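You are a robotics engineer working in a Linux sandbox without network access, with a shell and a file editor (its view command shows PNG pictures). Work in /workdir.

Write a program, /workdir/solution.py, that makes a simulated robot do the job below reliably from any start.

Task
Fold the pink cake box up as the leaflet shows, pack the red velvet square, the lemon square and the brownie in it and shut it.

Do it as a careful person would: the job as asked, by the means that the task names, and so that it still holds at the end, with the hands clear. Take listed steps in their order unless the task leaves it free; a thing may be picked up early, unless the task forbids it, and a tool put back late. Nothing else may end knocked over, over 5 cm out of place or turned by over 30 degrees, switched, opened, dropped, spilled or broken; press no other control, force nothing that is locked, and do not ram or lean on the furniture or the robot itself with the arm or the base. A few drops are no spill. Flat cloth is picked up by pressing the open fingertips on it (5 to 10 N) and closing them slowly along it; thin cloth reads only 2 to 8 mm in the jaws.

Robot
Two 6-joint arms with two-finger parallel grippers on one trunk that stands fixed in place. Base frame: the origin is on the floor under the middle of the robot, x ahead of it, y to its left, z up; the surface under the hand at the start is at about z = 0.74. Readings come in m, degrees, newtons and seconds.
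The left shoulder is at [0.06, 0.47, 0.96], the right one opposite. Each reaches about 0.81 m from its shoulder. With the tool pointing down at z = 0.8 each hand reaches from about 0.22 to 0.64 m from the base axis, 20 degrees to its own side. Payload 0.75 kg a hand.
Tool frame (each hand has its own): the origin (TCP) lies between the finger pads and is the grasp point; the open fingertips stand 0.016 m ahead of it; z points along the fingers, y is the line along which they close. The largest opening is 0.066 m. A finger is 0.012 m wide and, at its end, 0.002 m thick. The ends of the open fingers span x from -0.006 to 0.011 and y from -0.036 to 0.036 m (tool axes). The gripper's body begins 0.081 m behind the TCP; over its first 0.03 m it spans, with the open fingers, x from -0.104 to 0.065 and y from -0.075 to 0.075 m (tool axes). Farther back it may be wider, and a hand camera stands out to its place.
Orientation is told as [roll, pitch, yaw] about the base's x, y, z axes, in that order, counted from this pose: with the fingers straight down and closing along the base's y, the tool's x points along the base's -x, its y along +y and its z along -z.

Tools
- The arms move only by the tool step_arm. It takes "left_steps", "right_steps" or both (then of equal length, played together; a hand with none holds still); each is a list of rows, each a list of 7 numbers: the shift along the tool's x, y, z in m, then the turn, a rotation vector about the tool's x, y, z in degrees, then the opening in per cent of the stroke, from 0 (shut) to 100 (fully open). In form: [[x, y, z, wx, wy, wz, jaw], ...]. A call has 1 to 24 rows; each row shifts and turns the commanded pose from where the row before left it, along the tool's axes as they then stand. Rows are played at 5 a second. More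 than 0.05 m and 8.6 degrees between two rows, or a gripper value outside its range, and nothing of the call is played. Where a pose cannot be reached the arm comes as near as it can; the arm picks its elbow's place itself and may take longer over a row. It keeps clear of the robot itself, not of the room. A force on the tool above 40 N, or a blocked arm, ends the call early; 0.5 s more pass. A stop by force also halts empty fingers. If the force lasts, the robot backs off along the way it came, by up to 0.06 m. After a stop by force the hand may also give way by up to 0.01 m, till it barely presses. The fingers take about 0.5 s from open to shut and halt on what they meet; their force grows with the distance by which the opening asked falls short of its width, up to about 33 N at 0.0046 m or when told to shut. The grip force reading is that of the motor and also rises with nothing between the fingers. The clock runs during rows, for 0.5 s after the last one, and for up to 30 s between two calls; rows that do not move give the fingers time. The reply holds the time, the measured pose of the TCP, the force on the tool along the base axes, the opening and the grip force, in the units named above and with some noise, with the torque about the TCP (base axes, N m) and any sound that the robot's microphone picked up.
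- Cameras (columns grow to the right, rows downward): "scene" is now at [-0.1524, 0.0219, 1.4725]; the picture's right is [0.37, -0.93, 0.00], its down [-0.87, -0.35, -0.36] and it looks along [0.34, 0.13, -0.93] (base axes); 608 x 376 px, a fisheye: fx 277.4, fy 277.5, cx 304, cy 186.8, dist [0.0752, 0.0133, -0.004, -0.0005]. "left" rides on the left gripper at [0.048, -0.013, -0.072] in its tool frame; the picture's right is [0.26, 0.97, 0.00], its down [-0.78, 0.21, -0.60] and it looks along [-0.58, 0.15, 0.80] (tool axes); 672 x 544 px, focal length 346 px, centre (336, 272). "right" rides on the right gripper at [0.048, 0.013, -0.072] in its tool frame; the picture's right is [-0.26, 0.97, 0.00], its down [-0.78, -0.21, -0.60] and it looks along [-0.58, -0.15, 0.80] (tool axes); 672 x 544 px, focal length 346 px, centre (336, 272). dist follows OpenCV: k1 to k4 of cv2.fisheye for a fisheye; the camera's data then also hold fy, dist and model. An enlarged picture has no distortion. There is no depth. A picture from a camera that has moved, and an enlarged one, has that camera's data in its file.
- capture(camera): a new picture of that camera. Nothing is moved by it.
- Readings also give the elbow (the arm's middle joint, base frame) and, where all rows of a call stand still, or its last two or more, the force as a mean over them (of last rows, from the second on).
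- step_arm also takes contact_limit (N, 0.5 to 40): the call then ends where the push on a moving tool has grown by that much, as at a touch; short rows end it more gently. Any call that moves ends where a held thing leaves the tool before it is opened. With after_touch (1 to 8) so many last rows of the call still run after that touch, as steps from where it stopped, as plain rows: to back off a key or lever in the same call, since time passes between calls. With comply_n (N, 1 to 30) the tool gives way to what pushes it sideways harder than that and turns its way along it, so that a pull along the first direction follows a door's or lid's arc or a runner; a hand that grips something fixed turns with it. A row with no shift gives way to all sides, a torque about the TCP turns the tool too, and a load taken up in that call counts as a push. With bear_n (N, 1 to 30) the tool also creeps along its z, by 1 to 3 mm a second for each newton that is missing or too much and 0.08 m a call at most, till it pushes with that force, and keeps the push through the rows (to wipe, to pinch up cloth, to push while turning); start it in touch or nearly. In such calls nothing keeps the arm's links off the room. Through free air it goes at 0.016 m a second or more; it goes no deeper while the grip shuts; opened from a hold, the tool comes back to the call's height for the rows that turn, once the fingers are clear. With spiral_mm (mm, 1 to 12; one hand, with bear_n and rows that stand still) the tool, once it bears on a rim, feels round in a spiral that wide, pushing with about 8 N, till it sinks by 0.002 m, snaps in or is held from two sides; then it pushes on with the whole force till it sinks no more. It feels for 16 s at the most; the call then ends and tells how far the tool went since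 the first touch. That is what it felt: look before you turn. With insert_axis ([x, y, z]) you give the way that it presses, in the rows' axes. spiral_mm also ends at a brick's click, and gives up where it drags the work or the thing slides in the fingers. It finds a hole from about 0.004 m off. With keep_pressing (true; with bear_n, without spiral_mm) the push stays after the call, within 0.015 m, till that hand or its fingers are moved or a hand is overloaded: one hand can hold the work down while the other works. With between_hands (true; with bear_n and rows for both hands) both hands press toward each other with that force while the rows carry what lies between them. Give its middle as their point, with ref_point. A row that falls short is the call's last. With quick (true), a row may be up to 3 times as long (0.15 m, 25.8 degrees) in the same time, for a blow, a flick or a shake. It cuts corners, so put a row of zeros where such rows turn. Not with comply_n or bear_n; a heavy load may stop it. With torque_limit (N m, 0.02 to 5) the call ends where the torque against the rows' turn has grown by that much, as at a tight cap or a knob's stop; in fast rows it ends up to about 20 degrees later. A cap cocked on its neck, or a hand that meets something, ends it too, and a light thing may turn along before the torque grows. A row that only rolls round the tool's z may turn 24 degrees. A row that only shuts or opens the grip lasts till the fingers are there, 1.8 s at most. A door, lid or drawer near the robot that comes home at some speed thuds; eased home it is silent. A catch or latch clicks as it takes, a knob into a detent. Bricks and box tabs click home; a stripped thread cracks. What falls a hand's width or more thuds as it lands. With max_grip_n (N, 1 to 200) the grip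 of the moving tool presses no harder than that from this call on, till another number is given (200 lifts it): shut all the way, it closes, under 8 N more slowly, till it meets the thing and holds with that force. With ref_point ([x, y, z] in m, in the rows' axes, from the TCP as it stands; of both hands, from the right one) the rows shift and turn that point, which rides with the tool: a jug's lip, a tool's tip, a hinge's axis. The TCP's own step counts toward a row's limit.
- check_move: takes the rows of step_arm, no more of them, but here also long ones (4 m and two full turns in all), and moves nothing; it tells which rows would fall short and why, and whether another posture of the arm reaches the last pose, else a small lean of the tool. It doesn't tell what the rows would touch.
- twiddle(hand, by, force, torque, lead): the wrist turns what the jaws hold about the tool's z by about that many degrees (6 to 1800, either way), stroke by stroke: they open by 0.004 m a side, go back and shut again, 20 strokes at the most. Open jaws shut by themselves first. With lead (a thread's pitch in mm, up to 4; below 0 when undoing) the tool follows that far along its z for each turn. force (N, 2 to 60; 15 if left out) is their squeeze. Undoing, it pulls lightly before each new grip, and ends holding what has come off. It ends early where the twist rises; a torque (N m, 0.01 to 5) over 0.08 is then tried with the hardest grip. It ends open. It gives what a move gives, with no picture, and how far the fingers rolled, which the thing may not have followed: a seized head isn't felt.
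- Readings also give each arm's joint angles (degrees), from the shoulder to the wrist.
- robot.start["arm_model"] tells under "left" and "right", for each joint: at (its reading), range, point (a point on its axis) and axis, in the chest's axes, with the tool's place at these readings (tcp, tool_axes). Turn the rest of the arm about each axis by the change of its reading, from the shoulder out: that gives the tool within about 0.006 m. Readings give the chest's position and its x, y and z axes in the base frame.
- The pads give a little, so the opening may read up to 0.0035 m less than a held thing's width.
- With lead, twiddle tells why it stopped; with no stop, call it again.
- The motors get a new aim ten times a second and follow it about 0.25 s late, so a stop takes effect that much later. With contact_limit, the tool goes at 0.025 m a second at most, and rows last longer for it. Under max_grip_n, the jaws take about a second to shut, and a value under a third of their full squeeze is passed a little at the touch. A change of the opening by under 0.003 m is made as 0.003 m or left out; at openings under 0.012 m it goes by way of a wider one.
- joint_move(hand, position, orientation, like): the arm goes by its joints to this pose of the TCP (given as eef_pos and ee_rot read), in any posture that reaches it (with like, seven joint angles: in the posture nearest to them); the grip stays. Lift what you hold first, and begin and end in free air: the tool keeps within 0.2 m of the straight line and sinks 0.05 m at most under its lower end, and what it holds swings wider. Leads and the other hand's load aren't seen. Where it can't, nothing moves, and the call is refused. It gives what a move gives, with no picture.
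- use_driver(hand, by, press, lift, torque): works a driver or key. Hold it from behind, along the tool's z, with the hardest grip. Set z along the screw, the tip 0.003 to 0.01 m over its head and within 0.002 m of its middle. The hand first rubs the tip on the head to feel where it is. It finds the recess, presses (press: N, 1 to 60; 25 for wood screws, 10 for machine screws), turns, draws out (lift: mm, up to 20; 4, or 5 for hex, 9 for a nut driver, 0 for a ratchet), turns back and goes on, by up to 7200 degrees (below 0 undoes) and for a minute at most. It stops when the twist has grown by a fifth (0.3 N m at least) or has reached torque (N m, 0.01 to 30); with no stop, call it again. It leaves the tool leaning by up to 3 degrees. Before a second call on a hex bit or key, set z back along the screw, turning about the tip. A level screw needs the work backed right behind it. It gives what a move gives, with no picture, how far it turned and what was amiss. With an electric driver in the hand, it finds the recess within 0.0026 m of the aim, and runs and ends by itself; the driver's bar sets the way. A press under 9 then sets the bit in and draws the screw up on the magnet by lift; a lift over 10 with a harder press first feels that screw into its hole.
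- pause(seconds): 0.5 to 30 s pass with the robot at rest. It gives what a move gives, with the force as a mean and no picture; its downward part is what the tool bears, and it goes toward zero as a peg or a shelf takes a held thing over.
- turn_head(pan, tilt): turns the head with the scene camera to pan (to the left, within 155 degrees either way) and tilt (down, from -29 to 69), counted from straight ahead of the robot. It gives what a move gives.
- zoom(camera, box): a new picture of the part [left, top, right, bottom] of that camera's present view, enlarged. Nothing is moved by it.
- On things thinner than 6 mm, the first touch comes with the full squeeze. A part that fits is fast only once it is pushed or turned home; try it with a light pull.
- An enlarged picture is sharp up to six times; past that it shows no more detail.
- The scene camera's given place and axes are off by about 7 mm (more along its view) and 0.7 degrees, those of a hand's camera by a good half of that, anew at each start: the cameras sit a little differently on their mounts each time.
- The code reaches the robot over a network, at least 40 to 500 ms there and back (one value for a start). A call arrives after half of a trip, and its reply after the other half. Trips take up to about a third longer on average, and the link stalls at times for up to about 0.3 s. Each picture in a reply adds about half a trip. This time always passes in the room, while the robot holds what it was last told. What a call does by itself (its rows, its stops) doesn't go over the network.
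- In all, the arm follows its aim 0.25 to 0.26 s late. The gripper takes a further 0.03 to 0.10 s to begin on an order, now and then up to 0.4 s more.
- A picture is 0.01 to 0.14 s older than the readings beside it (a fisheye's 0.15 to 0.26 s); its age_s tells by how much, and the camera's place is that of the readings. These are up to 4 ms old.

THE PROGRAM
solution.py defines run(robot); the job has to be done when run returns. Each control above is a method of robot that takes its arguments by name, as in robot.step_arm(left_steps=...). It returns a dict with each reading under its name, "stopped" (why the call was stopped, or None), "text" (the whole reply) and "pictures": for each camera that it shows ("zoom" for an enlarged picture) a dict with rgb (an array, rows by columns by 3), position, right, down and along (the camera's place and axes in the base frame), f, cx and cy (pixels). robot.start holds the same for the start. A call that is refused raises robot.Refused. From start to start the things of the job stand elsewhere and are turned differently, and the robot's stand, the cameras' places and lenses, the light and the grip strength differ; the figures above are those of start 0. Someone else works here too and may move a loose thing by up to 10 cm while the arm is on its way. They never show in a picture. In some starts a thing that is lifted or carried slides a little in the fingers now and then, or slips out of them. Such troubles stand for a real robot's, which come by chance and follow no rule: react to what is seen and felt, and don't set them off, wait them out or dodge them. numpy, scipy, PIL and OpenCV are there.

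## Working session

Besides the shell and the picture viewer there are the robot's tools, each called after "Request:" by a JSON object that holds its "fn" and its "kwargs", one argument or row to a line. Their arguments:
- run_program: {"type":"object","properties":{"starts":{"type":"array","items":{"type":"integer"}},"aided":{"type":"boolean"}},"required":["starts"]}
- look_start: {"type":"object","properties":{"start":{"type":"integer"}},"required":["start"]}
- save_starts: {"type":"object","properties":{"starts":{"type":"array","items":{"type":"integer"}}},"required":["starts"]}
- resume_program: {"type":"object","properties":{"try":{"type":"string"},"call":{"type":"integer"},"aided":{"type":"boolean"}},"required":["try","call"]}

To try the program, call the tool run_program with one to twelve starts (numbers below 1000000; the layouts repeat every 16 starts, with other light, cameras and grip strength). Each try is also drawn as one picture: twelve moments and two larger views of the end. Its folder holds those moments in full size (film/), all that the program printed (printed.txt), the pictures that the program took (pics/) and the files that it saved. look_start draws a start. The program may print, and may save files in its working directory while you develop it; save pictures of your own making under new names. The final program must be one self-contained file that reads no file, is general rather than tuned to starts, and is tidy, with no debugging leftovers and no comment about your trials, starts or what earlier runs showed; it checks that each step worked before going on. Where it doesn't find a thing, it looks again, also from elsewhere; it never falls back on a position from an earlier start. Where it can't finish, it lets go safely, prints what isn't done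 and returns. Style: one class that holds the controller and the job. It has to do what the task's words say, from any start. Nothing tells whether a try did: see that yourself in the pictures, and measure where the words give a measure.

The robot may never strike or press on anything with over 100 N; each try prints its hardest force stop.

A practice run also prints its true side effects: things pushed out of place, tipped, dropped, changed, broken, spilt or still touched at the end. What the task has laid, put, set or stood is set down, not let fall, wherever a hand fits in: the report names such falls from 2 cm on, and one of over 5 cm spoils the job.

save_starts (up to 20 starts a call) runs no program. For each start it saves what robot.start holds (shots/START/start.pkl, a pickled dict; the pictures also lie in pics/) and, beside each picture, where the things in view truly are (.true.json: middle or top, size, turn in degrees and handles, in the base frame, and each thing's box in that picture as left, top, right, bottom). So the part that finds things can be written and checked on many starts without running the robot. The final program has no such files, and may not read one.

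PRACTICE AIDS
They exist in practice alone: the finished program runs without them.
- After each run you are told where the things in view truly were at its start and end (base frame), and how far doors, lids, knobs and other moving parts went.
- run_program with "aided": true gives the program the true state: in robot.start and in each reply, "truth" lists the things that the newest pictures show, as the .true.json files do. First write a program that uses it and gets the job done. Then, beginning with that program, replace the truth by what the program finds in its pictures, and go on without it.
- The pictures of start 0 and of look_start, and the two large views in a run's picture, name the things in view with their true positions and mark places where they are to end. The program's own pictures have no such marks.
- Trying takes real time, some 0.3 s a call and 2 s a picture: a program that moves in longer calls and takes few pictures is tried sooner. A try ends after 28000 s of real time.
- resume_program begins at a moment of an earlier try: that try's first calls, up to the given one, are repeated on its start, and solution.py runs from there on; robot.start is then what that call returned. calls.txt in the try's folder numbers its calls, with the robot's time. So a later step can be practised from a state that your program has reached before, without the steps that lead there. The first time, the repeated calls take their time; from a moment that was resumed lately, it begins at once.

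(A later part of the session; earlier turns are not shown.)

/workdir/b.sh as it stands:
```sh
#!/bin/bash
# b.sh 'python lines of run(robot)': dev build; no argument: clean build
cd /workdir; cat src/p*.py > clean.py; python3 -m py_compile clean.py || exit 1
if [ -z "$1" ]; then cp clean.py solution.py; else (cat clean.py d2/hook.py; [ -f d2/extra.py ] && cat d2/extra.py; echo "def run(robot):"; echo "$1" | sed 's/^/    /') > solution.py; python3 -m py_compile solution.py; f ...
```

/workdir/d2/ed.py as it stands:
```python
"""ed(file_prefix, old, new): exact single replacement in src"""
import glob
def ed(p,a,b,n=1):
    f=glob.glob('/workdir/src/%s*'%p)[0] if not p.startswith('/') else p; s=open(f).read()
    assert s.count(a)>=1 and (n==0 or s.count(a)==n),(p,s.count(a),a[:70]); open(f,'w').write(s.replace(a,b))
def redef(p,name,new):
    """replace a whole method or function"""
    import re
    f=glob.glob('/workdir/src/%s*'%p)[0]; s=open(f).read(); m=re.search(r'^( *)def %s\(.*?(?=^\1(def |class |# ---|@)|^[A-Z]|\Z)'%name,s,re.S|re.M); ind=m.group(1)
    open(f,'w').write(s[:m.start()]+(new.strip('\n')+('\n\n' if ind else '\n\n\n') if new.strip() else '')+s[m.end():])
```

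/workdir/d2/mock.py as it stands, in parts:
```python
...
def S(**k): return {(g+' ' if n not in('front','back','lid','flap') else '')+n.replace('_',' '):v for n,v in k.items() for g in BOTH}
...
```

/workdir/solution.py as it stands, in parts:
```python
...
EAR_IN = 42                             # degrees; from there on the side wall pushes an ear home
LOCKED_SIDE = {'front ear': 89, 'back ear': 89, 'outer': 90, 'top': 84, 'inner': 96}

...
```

```bash
cd /workdir && cat src/p5_cakes.py; cat d2/hook.py; cat d2/mock.py | head -70
```

```text
    # ------------------------------------------------------------------ seeing the cakes

    def box_place(self, u, v):
        """The pose of something that stands square in the box."""
        origin, axes = self.box_frame()
        return np.r_[(origin + axes @ [u, v, 0] / 1000)[:2], self.box[2]]

    def in_box(self, pose):
        """Where a square stands in the box frame, and by how many degrees it is turned from square."""
        origin, axes = self.box_frame()
        u, v = (pose - origin)[:2] @ axes[:2, :2] * 1000
        return u, v, (np.degrees(pose[2] - self.box[2]) + 45) % 90 - 45

    def floor_under(self, pose):
        """The height of what a cake stands on: the card or the table."""
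        panel = panel_at(np.array(self.in_box(pose)))
        return CARD * (panel == 0 or panel > 0 and not self.locked)

    def spot_cakes(self, cam, rgb):
        """Note the poses of those cakes that a picture shows."""
        rgb = blur(rgb, 1)
        radius = np.hypot(*np.mgrid[-56:57:4, -56:57:4])
        core, ring = radius < 20, (radius > 42) & (radius < 55)
        for name, cake in CAKES.items():
            cells = table_grid(4, cake.height)
            alike = likeness(sample(rgb, project(cam, cells)), table_colour(cam, rgb) * cake.colour, cake.spread)
            _, score, _, (col, row) = cv2.minMaxLoc(cv2.filter2D(alike, -1, core / core.sum() - 2 * ring / ring.sum()))
            guess = cells[row, col] * [1, 1, 0]
            if score > .36 and np.linalg.norm((self.cakes.get(name, guess) - guess)[:2]) < .13:
                pose = fit_cake(cake, cam, rgb, guess, self.floor_under(guess))
                if pose is not None:
                    self.cakes[name] = pose

    def find_cakes(self):
        """Look for the cakes whose place isn't known: with the head, then from above each side of the table."""
        if len(self.cakes) < len(CAKES):
            self.spot_cakes(*self.table_view())
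        for hand in BOTH:
            for u in (-20, 130):
                if len(self.cakes) < len(CAKES):
                    self.fly(hand, Way(np.array([u, 300., 170]), leaning(-10, 0, x=-U), STROKE), 170, WORK_PLACE)
                    view = self.hand_view(hand)
                    self.spot_cakes(self.hand_camera(view), view.rgb)
                    self.spot_cakes(*self.table_view())
                    self.rest(hand)
        for name in CAKES:
            if name not in self.cakes:
                raise Trouble(f'the {name} was not found')

    def leeway(self, cells):
        """For cells 4 mm apart: the distance (mm) from where the card or a hand comes low during the folding."""
        u, v = np.moveaxis((cells - WORK_PLACE)[..., :2] * 1000, -1, 0)
        swept = (np.abs(u - 20) < 110) & (np.abs(v) < 290) | (np.abs(u - 140) < 35) & (v < 0) & (v > -262)
        for share in np.linspace(0, 1, 5):
            origin, axes = self.box_frame(self.box + share * (WORK_PLACE - self.box))
            swept |= panel_at((cells - origin) @ axes * 1000) >= 0
        return 4 * cv2.distanceTransform(np.uint8(~swept), cv2.DIST_L2, 5)

    def cake_in_the_way(self):
        cells = table_grid(4)
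        leeway = self.leeway(cells)
        for name, pose in self.cakes.items():
            nearest = np.linalg.norm((cells - pose)[..., :2], axis=-1).argmin()
            if leeway.flat[nearest] < (28 if name in self.parked else 40):
                return name

    def free_spot(self, hand, name):
        """The nearest place on the bare table where a cake is out of the way and can be taken again."""
        cam, rgb = self.table_view()
        rgb, cells = blur(rgb, 1), table_grid(4)
        bare = likeness(sample(rgb, project(cam, cells)), table_colour(cam, rgb), (.3, .08, .07)) > .12
        for other, pose in self.cakes.items():
            for z in (0, CAKES[other].height):
                at_z = cells + (cam.p - cells) * z / 1000 / (cam.p[2] - TABLE)
                bare |= np.linalg.norm((at_z - pose)[..., :2], axis=-1) < .038
        allowed = (4 * cv2.distanceTransform(np.uint8(bare), cv2.DIST_L2, 5) > 34) & (self.leeway(cells) > 45)
        allowed &= (np.abs(SIDE[hand] * cells[..., 1] - .29) < .09) & (np.abs(cells[..., 0] - .48) < .15)
        for other, pose in self.cakes.items():
            allowed &= (np.abs(cells - pose)[..., :2] > (.062, .084)).any(-1) | (other == name)
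        if not allowed.any():
            raise Trouble(f'there is no free place for the {name}')
        spots = cells[allowed][:, :2]
        return np.r_[spots[np.linalg.norm(spots - self.cakes[name][:2], axis=1).argmin()], SIDE[hand] * .1]

    # ------------------------------------------------------------------ handling the cakes

    @staticmethod
    def cake_way(name, z, jaw):
        """The waypoint, in a cake's own frame, that holds it z mm above the table."""
        return Way(UP * (CAKES[name].height - 14 + z), leaning(-12, 0, x=U), jaw)

    def go_over(self, hand, name, stops, jaw=0., step=12, hold=1):
        """Take the hand through stops, each of them a pose of the cake and its height above the table."""
        ways = [self.to_base(hand, self.cake_way(name, z, jaw), pose) for pose, z in stops]
        self.play({hand: self.line(hand, ways, step, 5)}, hold)

    def best_grip(self, hand, name, pose):
        """The cake's pose, turned by so many quarters that the gripper has room and the wrist turns little."""
        origin, axes = self.box_frame()
        R, t = map(np.array, zip(*panel_poses(self.angle).values()))
        card = np.einsum('nij,nj->ni', R[CUTS.panel], CUTS.p) + t[CUTS.panel]
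        things = np.vstack([PLATFORM_EDGE, origin + card[card[:, 2] > 8] @ axes.T / 1000] + [
            cake_outline(place, CAKES[other].height) for other, place in self.cakes.items()])
        x, y, yaw = pose
        grips = []
        for twist in SIDE[hand] * yaw % (np.pi / 2) + np.pi / 2 * np.arange(-1, 3):
            pose = np.array([x, y, SIDE[hand] * twist])
            low, high = (self.to_base(hand, self.cake_way(name, z, 0), pose) for z in (0, 85))
            try:
                roll = self.posture(hand, high.p, high.R)[5]
            except Trouble:
                continue
            if -2.85 < roll < twist - 1.5:
                points = ((things - low.p) @ low.R * 1000)[:, None]
                room = np.linalg.norm(points - np.clip(points, GRIPPER[:, 0], GRIPPER[:, 1]), axis=-1).min()
                grips.append((min(room, 20) - 3 * abs(twist), *pose))
        if not grips:
            raise Trouble(f'the {name} is out of reach')
        return np.array(max(grips)[1:])

    def pick_cake(self, hand, name):
        """Hover over a cake until the hand's camera shows it between the fingers, and grip it lightly."""
        pose, jaw = self.best_grip(hand, name, self.cakes.pop(name)), 60
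        floor = self.floor_under(pose)
        self.fly(hand, self.cake_way(name, floor + 28, jaw), 110, pose)
        for _ in range(4):
            self.settle(hand)
            view = self.hand_view(hand)
            before, pose = pose, fit_cake(CAKES[name], self.hand_camera(view), blur(view.rgb, 1), pose, floor)
            if pose is None:
                break
            self.go_over(hand, name, [(pose, floor + 28), (pose, floor + 20)], jaw)
            if (np.abs(pose - before) < (.006, .006, .1)).all():
                self.settle(hand)
                self.go_over(hand, name, [(pose, floor)], jaw, 5)
                self.settle(hand, rounds=2)
                self.set_jaws(hand, 0, 9, max_grip_n=3.5)
                if abs(self.opening(hand) - 44) < 6:
                    return pose
                break
        raise Trouble(f'the {name} was not between the fingers')

    def carry_cake(self, hand, name, legs, floor):
        """Carry the held cake along the legs, checking that it is still there, and set it down at their end."""
        pose = legs[-1][-1][0]
        self.carrying = True
        try:
            for stops in legs:
                self.go_over(hand, name, stops)
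                self.settle(hand, rounds=2)
                if self.opening(hand) < 38:
                    raise Trouble(f'the {name} slipped out')
            self.go_over(hand, name, [(pose, floor)], step=3, hold=2)
        finally:
            self.carrying = False
        self.set_jaws(hand, 52, 4)
        self.cakes[name] = pose

    def hand_for(self, name):
        return 'left' if self.in_box(self.cakes[name])[1] + 54 * CAKES[name].slot > 0 else 'right'

    def park_cake(self, name):
        """Set a cake aside."""
        hand = self.hand_for(name)
        spot = self.free_spot(hand, name)
        pose = self.pick_cake(hand, name)
        self.carry_cake(hand, name, [[(pose, 38), ((pose + spot) / 2, 38), (spot, 38)], [(spot, 8)]], 0)
        self.parked.add(name)
        self.go_over(hand, name, [(spot, 30)], 52, 6)

    def way_in(self, v, u=4):
        """Stops that lead down into the box in front of the overhanging flap."""
        return [(self.box_place(u, v), z) for u, z in ((-10, 85), (-9, 45), (u, 10))]

    def outer_cakes(self):
        """How far to the left the left and the right cake stand in the box."""
        return [self.in_box(self.cakes[name])[1] for name, cake in CAKES.items() if cake.slot]

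    def pack_cake(self, name):
        """Put a cake in its slot; the outer slots are as far out as the fingers have room."""
        hand = self.hand_for(name)
        slot = CAKES[name].slot
        stops = self.way_in(47 * slot if slot else np.mean(self.outer_cakes()))
        pose = self.pick_cake(hand, name)
        beside = self.box_place(-10, self.in_box(pose)[1])
        self.carry_cake(hand, name, [[(pose, 85), ((pose + beside) / 2, 85), (beside, 85), stops[0]], stops[1:]], CARD)
        self.go_over(hand, name, [(stops[2][0], 22)] + stops[1::-1], 52, 6)

    def spread_cakes(self):
        """Open the jaws between the outer cakes, to make room for the middle one."""
        stops, name = self.way_in(2, 8), 'lemon square'
        self.fly('right', self.cake_way(name, 85, 0), 100, stops[0][0])
        self.settle('right')
        self.go_over('right', name, stops[1:] + [(stops[2][0], CARD)], step=8)
        self.settle('right')
        here = self.aim('right')
        self.go('right', [here._replace(jaw=jaw) for jaw in (20, *range(30, 56, 5), 55, 55, 55, 43, 30)],
                hold=1, max_grip_n=200)
        self.go_over('right', name, stops[1::-1], 30)

    def gather_cake(self, name):
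        """Nudge a cake away from the side wall, so that the lid's wing can't land on it."""
        u, v, _ = self.in_box(self.cakes[name])
        hand, low = 'left' if v > 0 else 'right', CARD + CAKES[name].height - 8

        def way(v, z):
            return Way(np.array([u + 1 - max(0, z - 40) / 3, v, z]), leaning(-15, -8, x=V))

        self.fly(hand, way(78, 75), 110)
        self.settle(hand, 2)
        self.go(hand, [way(80, 45), way(91, 41)], step=8, hold=1)
        self.settle(hand, rounds=2)
        self.go(hand, [way(92, low), way(81, low)], step=3, hold=3)
        self.go(hand, [way(86, low), way(86, 40), way(78, 75)], step=8)


# ======================================================================= dev hook
import pickle, time, glob, os
np.set_printoptions(precision=1,suppress=True,linewidth=200)
MOCK=False; LAG=[]
def short(n):
    w=n.replace('pink cake box','').split()
    if not w: return 'base'
    if w[0] in BOTH: return w[0]+' '+{'front':'front ear','back':'back ear','lid':'wing','outer':'outer','wall':'top','inner':'inner'}[w[1]]
    return {'tuck':'flap'}.get(w[0],w[0])
def abbr(n): return n.replace('left ','L').replace('right ','R').replace('front ear','fe').replace('back ear','be').replace('outer','o').replace('inner','i').replace('top','t').replace('wing','w').replace('front','F').replace('back','B').replace('flap','fl')
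def parts(truth): return {short(t['name']):t for t in truth or [] if t['name'].startswith('pink') and 'inside' not in t['name']}
def true_angles(T):
    A={n:t['now'] for n,t in T.items() if 'now' in t}
    if 'base' not in T: return A
    y=np.radians(T['base']['yaw']+90)
    def el(k,sg):
        X=[np.array(T[g+k]['axis'])*m*sg for g,m in(('left ',1),('right ',-1)) if g+k in T]
        if X: x=np.mean(X,0); return (np.degrees(np.arctan2(x[2],sg*(x[0]*np.cos(y)+x[1]*np.sin(y))))+60)%360-60
    for n,a in(('back',el('back ear',1)),('front',el('front ear',-1))):
        if n not in A and a is not None: A[n]=a
    a=el('wing',1)
    if 'lid' not in A and a is not None and 'back' in A: A['lid']=a-A['back']
    return A
def true_box(T):
    A=panel_poses(true_angles(T)); M=[[0,0]]; X=[T['base']['centre'][:2]]
    for n,t in T.items():
        par=PANELS[n].parent
        if 'pivot' in t and (par=='base' or n.endswith('ear')):
            p=PANELS[n].pivot.copy()
            if n.endswith('ear'): p[0]=73.25*np.sign(PANELS[n].shape[0][0])
            M.append((A[par][0]@p+A[par][1])[:2]/1000); X.append(t['pivot'][:2])
    M=np.array(M)@[1,1j]; X=np.array(X)@[1,1j]; a=np.angle(((X-X.mean())*(M-M.mean()).conj()).sum()) if len(M)>2 else np.radians(T['base']['yaw']+90); c=X.mean()-M.mean()*np.exp(1j*a)
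    return np.array([c.real,c.imag,a])
class Spy:
    def __init__(c,r,n=0): c.r=r; c.n=n; c.start=r.start; c.Refused=r.Refused; c.truth=r.start.get('truth'); c.log=[]; c.note=''
    def __getattr__(c,k):
        def f(**kw):
            c.n+=1; r=getattr(c.r,k)(**kw)
            if r.get('pictures'): c.truth=r.get('truth'); c.pic=list(r['pictures'].values())[0]
            if r.get('heard'): c.note+=' <%s>'%r['heard'][:20]
            if r.get('stopped'): c.note+=' STOP#%d(%s)'%(c.n,'lost' if 'left the tool' in r['stopped'] else 'force '+r['stopped'][:90])
            if k=='step_arm': c.log.append((c.n,{x:r[x] for x in r if x.endswith(('force','opening','eef_pos'))}))
            return r
        return f
class Dev(CakeBoxJob):
    off=None; prev={}; tag=''; shown=False; tries=0
    def play(s,paths,hold=0,**kw):
        super().play(paths,hold,**kw)
        if MOCK or s.reply['stopped']: return
        for h in paths:
            a=s.arm[h]; q=a.q+(a.lead[1]*(1+a.sense)+a.lead[-1]*(1-a.sense))/2-s.sag(h,a.q); fr=sys._getframe(1).f_code.co_name
            if not a.load.any() and (fr in('fly','settle','survey')): LAG.append((h,fr,q,s.joints(h),a.q,a.sense.copy(),s.nominal(h,s.joints(h)),s.reply[h+'_ft_force']))
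    def keep(s,name,**kw): pickle.dump(dict(pic=s.robot.pic,truth=s.robot.truth,**kw),open('%s%03d.pk'%(name,s.robot.n),'wb'))
    def state(s): return {k:v for k,v in vars(s).items() if k not in('robot','reply') and not callable(v)}
    def mark(s):
        if not MOCK: pickle.dump(plain(dict(s.state(),calls=s.robot.n)),open('s%03d.pkl'%s.robot.n,'wb'))
    def track(s,view):
        t=time.process_time(); before=plain(dict(box=s.box,angle=s.angle,expected=s.expected,head=s.head,locked=s.locked,settled=s.settled)); x,m=super().track(view); s.keep('v',before=before,tag=s.tag)
        A=dict(zip(HINGES,x[3:])); T=parts(s.robot.truth); TA=true_angles(T); pose='%d,%d,%.0f'%(*((x[:2]-WORK_PLACE[:2])*1e3).round(),np.degrees(x[2]))
        if 'base' in T:
            d=x[:3]-true_box(T)
            if s.off is None: s.off=d; pose+=' off%s'%(d*[1e3,1e3,57.3])
            e=(d-s.off)*[1e3,1e3,57.3]
            if np.abs(e*[1,1,3]).max()>2: pose+=' ERR%s'%e
            if T['base']['tilt']>1: pose+=' TILT%d'%T['base']['tilt']
        show=[n for n in HINGES if n in s.expected and abs(A[n]-s.angle[n])>2 or abs(TA.get(n,A[n])-s.prev.get(n,0))>5]
        print('#%d'%s.robot.n,s.tag+s.robot.note,'|',' '.join('%s%d'%(abbr(n),round(A[n]))+('' if n not in TA and not T else '?' if n not in TA else '(%d)'%round(TA[n]) if abs(TA[n]-A[n])>3 else '') for n in show),'|',pose,'m%.0f'%(m*1e3) if m>.004 else '')
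        if 'cake' in s.tag and 'base' in T:
            b=true_box(T); out=[]
            for t in s.robot.truth:
                if t['name'] in CAKES and (t['name'][0]==s.tag[-1] or s.tag[0] in 'sg' or t['name'][0]=='r'==s.tag[-1]):
                    z=(complex(*t['centre'][:2])-complex(*b[:2]))*np.exp(-1j*b[2])*1e3; mine=s.cakes.get(t['name']); keep=s.box; s.box=x[:3]
                    out.append('%s %d,%d,%d'%(t['name'][:3],round(z.real),round(z.imag),(t['yaw']-np.degrees(b[2])+45)%90-45)+(' TILT%d'%t['tilt'] if t['tilt']>2 else '')+(' (%.0f,%.0f,%.0f)'%s.in_box(mine) if mine is not None else ' (?)')); s.box=keep
            print('    ',' | '.join(out))
        s.prev=dict(s.prev,**{n:TA.get(n,A[n]) for n in show}); s.robot.note=''; return x,m
    def spot_cakes(s,cam,rgb):
        super().spot_cakes(cam,rgb)
        if sys._getframe(1).f_code.co_name!='view_with_cakes': s.keep('c',cam=plain(cam))
    def hand_view(s,hand):
        v=super().hand_view(hand)
        if sys._getframe(1).f_code.co_name in('pick_cake','side_view'): s.keep('h',cam=plain(s.hand_camera(v)),tag=s.tag)
        return v
    def measure_lid(s,view):
        super().measure_lid(view); print('     side view: lid %.0f flap %.0f'%(s.angle['lid'],s.angle['flap']),'(%s)'%true_angles(parts(s.robot.truth)).get('lid'))
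    def attempt(s,action,*a):
        s.tag=action.__name__+''.join(' '+str(x)[0] for x in a); s.tries+=1
        if s.tries>getattr(s,'limit',99): raise Trouble('dev limit')
        super().attempt(action,*a); s.mark()
    def peek(s,tag='',at=(0,0,40),half=64):
        if MOCK: return
        o,R=s.box_frame(); s.head_view(o+R@np.array(at)/1000,half); T=parts(s.robot.truth); TA=true_angles(T); P=getattr(s,'pk',s.prev)
        s.pk=dict(P,**{n:a for n,a in TA.items() if abs(a-P.get(n,0))>1.5}); pose=''
        if 'base' in T: pose='d%d,%d,%d t%d'%(*((true_box(T)+s.off-s.box)*[1e3,1e3,57.3]).round(),T['base']['tilt'])
        print('  ',tag,s.robot.note,'|',*['%s%d'%(abbr(n),round(a)) for n,a in TA.items() if abs(a-P.get(n,0))>1.5],'|',pose,*[h[0]+'%d,%d,%d'%tuple((s.to_box(h,s.joints(h)).p-s.aim(h).p).round())+' F%d,%d,%d'%tuple(s.reply[h+'_ft_force'])+' o%.0f'%s.opening(h) for h in BOTH if s.aim(h).p[1]<330]); s.robot.note=''
    def watch(s,name,pieces=1,**view):
        """peek after every go() of that primitive"""
        f=getattr(s,name); plain_go=s.go
        def go(hands,ways,*a,**kw):
            n=1 if callable(ways) or len(ways)<5 else min(pieces,len(ways))
            for k in range(n):
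                plain_go(hands,ways if n==1 else ways[len(ways)*k//n:len(ways)*(k+1)//n],*a,**kw); s.peek('L%d.%d'%(sys._getframe(1).f_lineno,k),**view)
        def g(*a):
            s.go=go
            try: return f(*a)
            finally: del s.go
        g.__name__=name; setattr(s,name,g)
import sys,builtins
SEQ=[]; QUIET=False
def print(*a):
    builtins.print(*a,file=open('log.txt','a'))
    if not QUIET: builtins.print(*a)
    else:
        t=' '.join(map(str,a))
        if t[0]=='#': w=t.split('|')[0].split(); SEQ.append(''.join(x[:2] for x in w[1].split('_'))+''.join(x[0].upper() for x in w[2:3] if x[0] in 'lrb')+'!'*('STOP' in t and 'force' in t)+'*'*('click' in t) if len(w)>1 else 'b')
        elif t.startswith(('NOT','end')): builtins.print(' '.join(SEQ),t); SEQ.clear()
        elif t[0]!=' ' or 'side view' in t or 'TILT' in t: SEQ.append('['+t.strip()[:70]+']')
def plain(x):
    if isinstance(x,Camera): return ('CAM',*x)
    if isinstance(x,SimpleNamespace): return SimpleNamespace(**plain(vars(x)))
    if isinstance(x,dict): return {k:plain(v) for k,v in x.items()}
    if type(x) in(tuple,list): return type(x)(plain(v) for v in x)
    return x
def unplain(x):
    if type(x)==tuple and len(x)==5 and isinstance(x[0],str) and x[0]=='CAM': return Camera(*x[1:])
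    if isinstance(x,SimpleNamespace): return SimpleNamespace(**unplain(vars(x)))
    if isinstance(x,dict): return {k:unplain(v) for k,v in x.items()}
    if type(x) in(tuple,list): return type(x)(unplain(v) for v in x)
    return x
def begin(robot,resume=None):
    s=Dev(Spy(robot))
    if type(resume)==list:
        def when(r):
            d,n=r.split('/'); return [float(l.split()[1]) for l in open('/workdir/runs/%s/calls.txt'%d) if l.split()[0]==str(int(n))][0]
        resume=min(resume,key=lambda r:abs(when(r)-robot.start['time']))
    if resume:
        run_,n=resume.split('/'); S=unplain(pickle.load(open(glob.glob('/workdir/runs/%s/s%03d.pkl'%(run_+'_*'*('_' not in run_),int(n)))[0],'rb'))); s.robot.n=S.pop('calls'); S.pop('limit',0); vars(s).update(S); s.tries=0
    if resume and 'settled' not in S:
        for h in BOTH: s.arm[h].limits[4,0]=0
        if s.angle['lid']<20: s.angle['back']+=.45*s.angle['lid']; s.angle['lid']=0
        if len(s.locked)==2: s.lock_sides()
    return s
def play(s,first=None,last=None):
    steps=s.steps(); names=[f.__name__ for f in steps]; t=time.time()
    try:
        for f in steps[names.index(first) if first else 0:names.index(last)+1 if last else None]: f(); s.mark()
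    except Trouble as e: print('NOT DONE:',e,s.robot.note)
    finally: print('end #%d sim %ds real %ds cpu %ds'%(s.robot.n,s.reply['time'],time.time()-t,time.process_time())); pickle.dump(s.robot.log,open('log.pk','wb')); pickle.dump(LAG,open('lag.pk','wb'))
"""dry run of the fold primitives with perfect tracking: python3 d2/mock.py [dx dy dheading] [names]"""
import cv2,sys,os,pickle,numpy as np,itertools,traceback
from scipy.spatial import cKDTree
os.chdir('/tmp'); exec(compile(''.join(open('/workdir/src/'+f).read() for f in sorted(os.listdir('/workdir/src')) if f.startswith('p')),'/workdir/clean.py','exec'))
def boxpts(x,y,z,d=10):
    A=[np.linspace(a,b,int((b-a)/d)+2) for a,b in(x,y,z)]; P=np.array(list(itertools.product(*A))); return P[((P==P.min(0))|(P==P.max(0))).any(1)]
BODY=np.vstack([boxpts((-38,22),(-75,75),(-123,-97)),boxpts((22,66),(-24,24),(-115,-92)),boxpts((-122,-70),(-22,22),(-162,-113)),boxpts((-70,20),(-25,25),(-162,-123)),boxpts((-32,32),(-32,32),(-250,-162),15)])
def cloud(s,h,q,jaw):
    F=[(x,g*(jaw/2+y),-d) for d in range(0,97,8) for g in(1,-1) for x in(-4.9-.35*min(d,70),0,4.9+.25*min(d,70)) for y in(.09*min(d,60),2.2+.42*min(d,55))]
    p,R,P,A=s.actual(h,q); return p+np.vstack([BODY,F])@R.T/1000
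class Mock:
    class Refused(Exception): pass
    def __init__(m): m.start=pickle.load(open('/workdir/shots/7/start.pkl','rb')); m.n=0; m.rows=0
    def reply(m,**kw):
        m.n+=1; m.rows+=len(kw.get('left_steps',kw.get('right_steps',[]))); r=dict(m.start); r['stopped']=None
        for h in BOTH:
            q=m.s.arm[h].q; p,R=m.s.nominal(h,q)[:2]; r[h+'_eef_pos']=p; r[h+'_ee_rot']=to_rpy(R); r[h+'_joint angles']=np.degrees(np.insert(q,2,0)); r[h+'_opening']=(m.s.arm[h].jaw or getattr(m,'held',0))/1000
        return r
    def __getattr__(m,k): return m.reply
seen={}; LOW=[]
class M(CakeBoxJob):
    def play(s,paths,hold=0,**kw):
        fr=[f for f in traceback.extract_stack() if f.filename.endswith('clean.py')]; where=fr[0].name+':%d'%fr[0].lineno+(' '+fr[-1].name if fr[-1].name!='go' else ''); o,Rb=s.box_frame(); last={h:s.arm[h].q for h in BOTH}
        for k in range(max(map(len,paths.values()))):
            st={h:paths[h][min(k,len(paths[h])-1)][:2] if h in paths else (s.arm[h].q,s.arm[h].jaw) for h in BOTH}; C={h:cloud(s,h,*st[h]) for h in BOTH}; n=len(BODY)
            D={'hands':(cKDTree(C['left']).query(C['right'],distance_upper_bound=.03)[0].min(),.015)}
            for h in paths:
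                X=C[h]; q=st[h][0]; D['table']=min(D.get('table',(1,)),(X[:n,2].min()-.74,.012)); D[h+' platform']=(np.maximum(X[:,0]-.185,X[:,2]-.843).min(),.006)
                D[h+' j4']=(abs(np.degrees(q[4]))/1e3,.012); L=s.arm[h].limits; g=np.degrees(np.minimum(q-L[:,0],L[:,1]-q)); D[h+' limit%d'%g.argmin()]=(g.min()/1e3,.006)
                D[h+' jump']=(-np.degrees(np.abs(q-last[h]).max())/1e3,-.02); last[h]=q; LOW.append(X[X[:,2]<.785])
                for nm,(Q,t) in panel_poses(s.angle).items():
                    if Q[2,2]<.97:
                        Y=((X[:None if 'fly' in where else n]-o)@Rb*1000-t)@Q; near=Y[(np.abs(Y[:,2]-1.4)<6)&(panel_at(Y)==list(PANELS).index(nm))]
                        if len(near): D[h+' '+nm]=(np.abs(near[:,2]-1.4).min()/1e3,.006)
            for k2,(d,lim) in D.items():
                if d<lim: seen[where,k2]=min(seen.get((where,k2),1),d)
        super().play(paths,hold,**kw)
def S(**k): return {(g+' ' if n not in('front','back','lid','flap') else '')+n.replace('_',' '):v for n,v in k.items() for g in BOTH}
def side(h,**k): return {h+' '+n.replace('_',' '):v for n,v in k.items()}
W=S(front=66,back=76); E=dict(W,**S(front_ear=75,back_ear=50)); UPS=dict(outer=90,top=88,inner=92,front_ear=90,back_ear=90); RL=dict(E,**side('right',**UPS)); BX=dict(S(front=65,back=70,**UPS)); BF=dict(BX,front=90,flap=61,**S(wing=54))
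CASES=[('slide_blank',(),{}),('prise_front',(),{}),('prise_front',(),S(front=18)),('prise_front',(),S(front=40)),('prise_wing',(),S(front=75)),('roll_back',(),S(front=75,wing=14)),('slide_blank',(),W),('fold_ears',('left',),W),('fold_ears',('right',),W),
 ('prise_side',('right',),E),('lift_side',('right',),E),('roll_side',('right',),dict(E,**side('right',outer=31,inner=12))),('seat_tab',('right',),RL),('lift_side',('left',),RL),('roll_side',('left',),dict(RL,**side('left',outer=31,inner=12))),
 ('shift_box',(),BX),('stand_front',(),BX),('fold_flap',(),dict(BX,front=90)),('fold_wings',(),dict(BX,front=90,flap=61)),('shift_box',(),BF),('square_wing',('left',),BF),('square_wing',('right',),dict(BF,**side('left',wing=94))),('square_wing',('right',),dict(BF,back=89,**S(wing=84))),('stand_back',(),dict(BF,back=65,**S(wing=94))),('reopen_lid',(),dict(BF,back=90,lid=52,flap=46,**S(wing=94))),('reopen_lid',(),dict(BF,back=90,lid=30,flap=60,**S(wing=94))),('reopen_lid',(),dict(BF,back=68,lid=27,flap=42,**S(wing=0))),('reopen_lid',(),dict(BF,back=68,lid=20,flap=50,**S(wing=30))),('shut_lid',(),dict(BF,back=89,lid=6,**S(wing=100))),('press_lid',(),dict(BF,back=90,lid=85,flap=90,**S(wing=95)))]
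CK={'lemon square':np.array([.55,.235,.3]),'red velvet square':np.array([.615,.24,.1]),'brownie':np.array([.44,-.34,-.1])}
CASES+=[('pack_cake',(n,),BF) for n in CK]+[('gather_cake',('brownie',),BF),('gather_cake',('lemon square',),BF),('spread_cakes',(),BF),('park_cake',('brownie',),{})]
M.hand_view=lambda s,h:SimpleNamespace(rgb=np.zeros((9,9,3))); M.hand_camera=lambda s,v:None; M.free_spot=lambda s,h,n:np.array([.55,SIDE[h]*.3,SIDE[h]*.1]); fit_cake=lambda c,cam,rgb,pose,floor:pose
def fresh():
    m=Mock(); s=m.s=M(m); s.reply=m.reply(); s.rest(); seen.clear(); return s
def report(name):
    out={}
    for (w,k),d in seen.items(): out.setdefault(w,[]).append('%s %.0f'%(k.replace('left','L').replace('right','R'),d*1e3))
    for w,v in out.items(): print('  ',w,', '.join(v))
    seen.clear()
if __name__=='__main__':
    nums=[float(a) for a in sys.argv[1:] if not a[0].isalpha()] or [0,0,0]; names=[a for a in sys.argv[1:] if a[0].isalpha()]; tot=0
    for name,args,ang in CASES:
        if names and name not in names: continue
        s=fresh(); s.box=WORK_PLACE+np.array(nums)*[.001,.001,np.pi/180]; s.robot.held=46*(name in('prise_wing','prise_side','pack_cake','park_cake')); s.cakes=dict(CK) if 'gather' not in name else {n:s.box_place(5,58*c.slot) for n,c in CAKES.items()}; s.angle.update(ang); s.locked={h for h in BOTH if s.angle[h+' outer']>80}
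        try: getattr(s,name)(*args); s.angle.update(s.expected); s.rest()
        except Trouble as e: print('TROUBLE',name,e,[f.lineno for f in traceback.extract_tb(e.__traceback__)][1:3])
        report(name); tot+=s.robot.rows
    print('rows',tot); pickle.dump(np.vstack(LOW),open('/tmp/low.pk','wb'))
```

```bash
cd /workdir && python3 - <<'E'
exec(open('d2/ed.py').read())
ed('p1','''LOCKED_SIDE =''','''LID_SHUT = 82                           # degrees
LOCKED_SIDE =''')
t=open('d2/mock.py').read()
t=t.replace("('press_lid',(),dict(BF,back=90,lid=85,flap=90,**S(wing=95)))]","('press_lid',(),dict(BF,back=90,lid=85,flap=90,**S(wing=95))),('press_walls',(),dict(BF,back=90,lid=85,flap=90,**S(wing=95)))]")
open('d2/mock.py','w').write(t)
E
python3 d2/mock.py press_walls; python3 d2/mock.py 20 20 6 press_walls;  python3 d2/mock.py -20 -20 6 press_walls; OMP_NUM_THREADS=1 python3 d2/fuzz.py 40 press_walls; ./b.sh; awk 'length>120' solution.py | wc -l
```

```text
rows 67
rows 67
rows 69
0multiprocessing.pool.RemoteTraceback: 
"""
Traceback (most recent call last):
  File "/workdir/d2/fuzz.py", line 38, in one
    key,seed=job; name=key.rstrip('2'); r=np.random.default_rng(seed); args,ang,(D,H)=G[key](r); args=tuple(map(str,args)); s=fresh()
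                                                                                      ~^^^^^
KeyError: 'press_walls'
"""

The above exception was the direct cause of the following exception:

Traceback (most recent call last):
  File "/workdir/d2/fuzz.py", line 51, in <module>
    N=int(sys.argv[1]); keys=sys.argv[2:] or list(G); R=[x for x in Pool(os.cpu_count()).map(one,[(k,i) for k in keys for i in range(N)],4) if x]; C=collections.defaultdict(list)
                                                                    ~~~~~~~~~~~~~~~~~~~~~~~~^^^^^^^^^^^^^^^^^^^^^^^^^^^^^^^^^^^^^^^^^^^^^^^
KeyError: 'press_walls'
```

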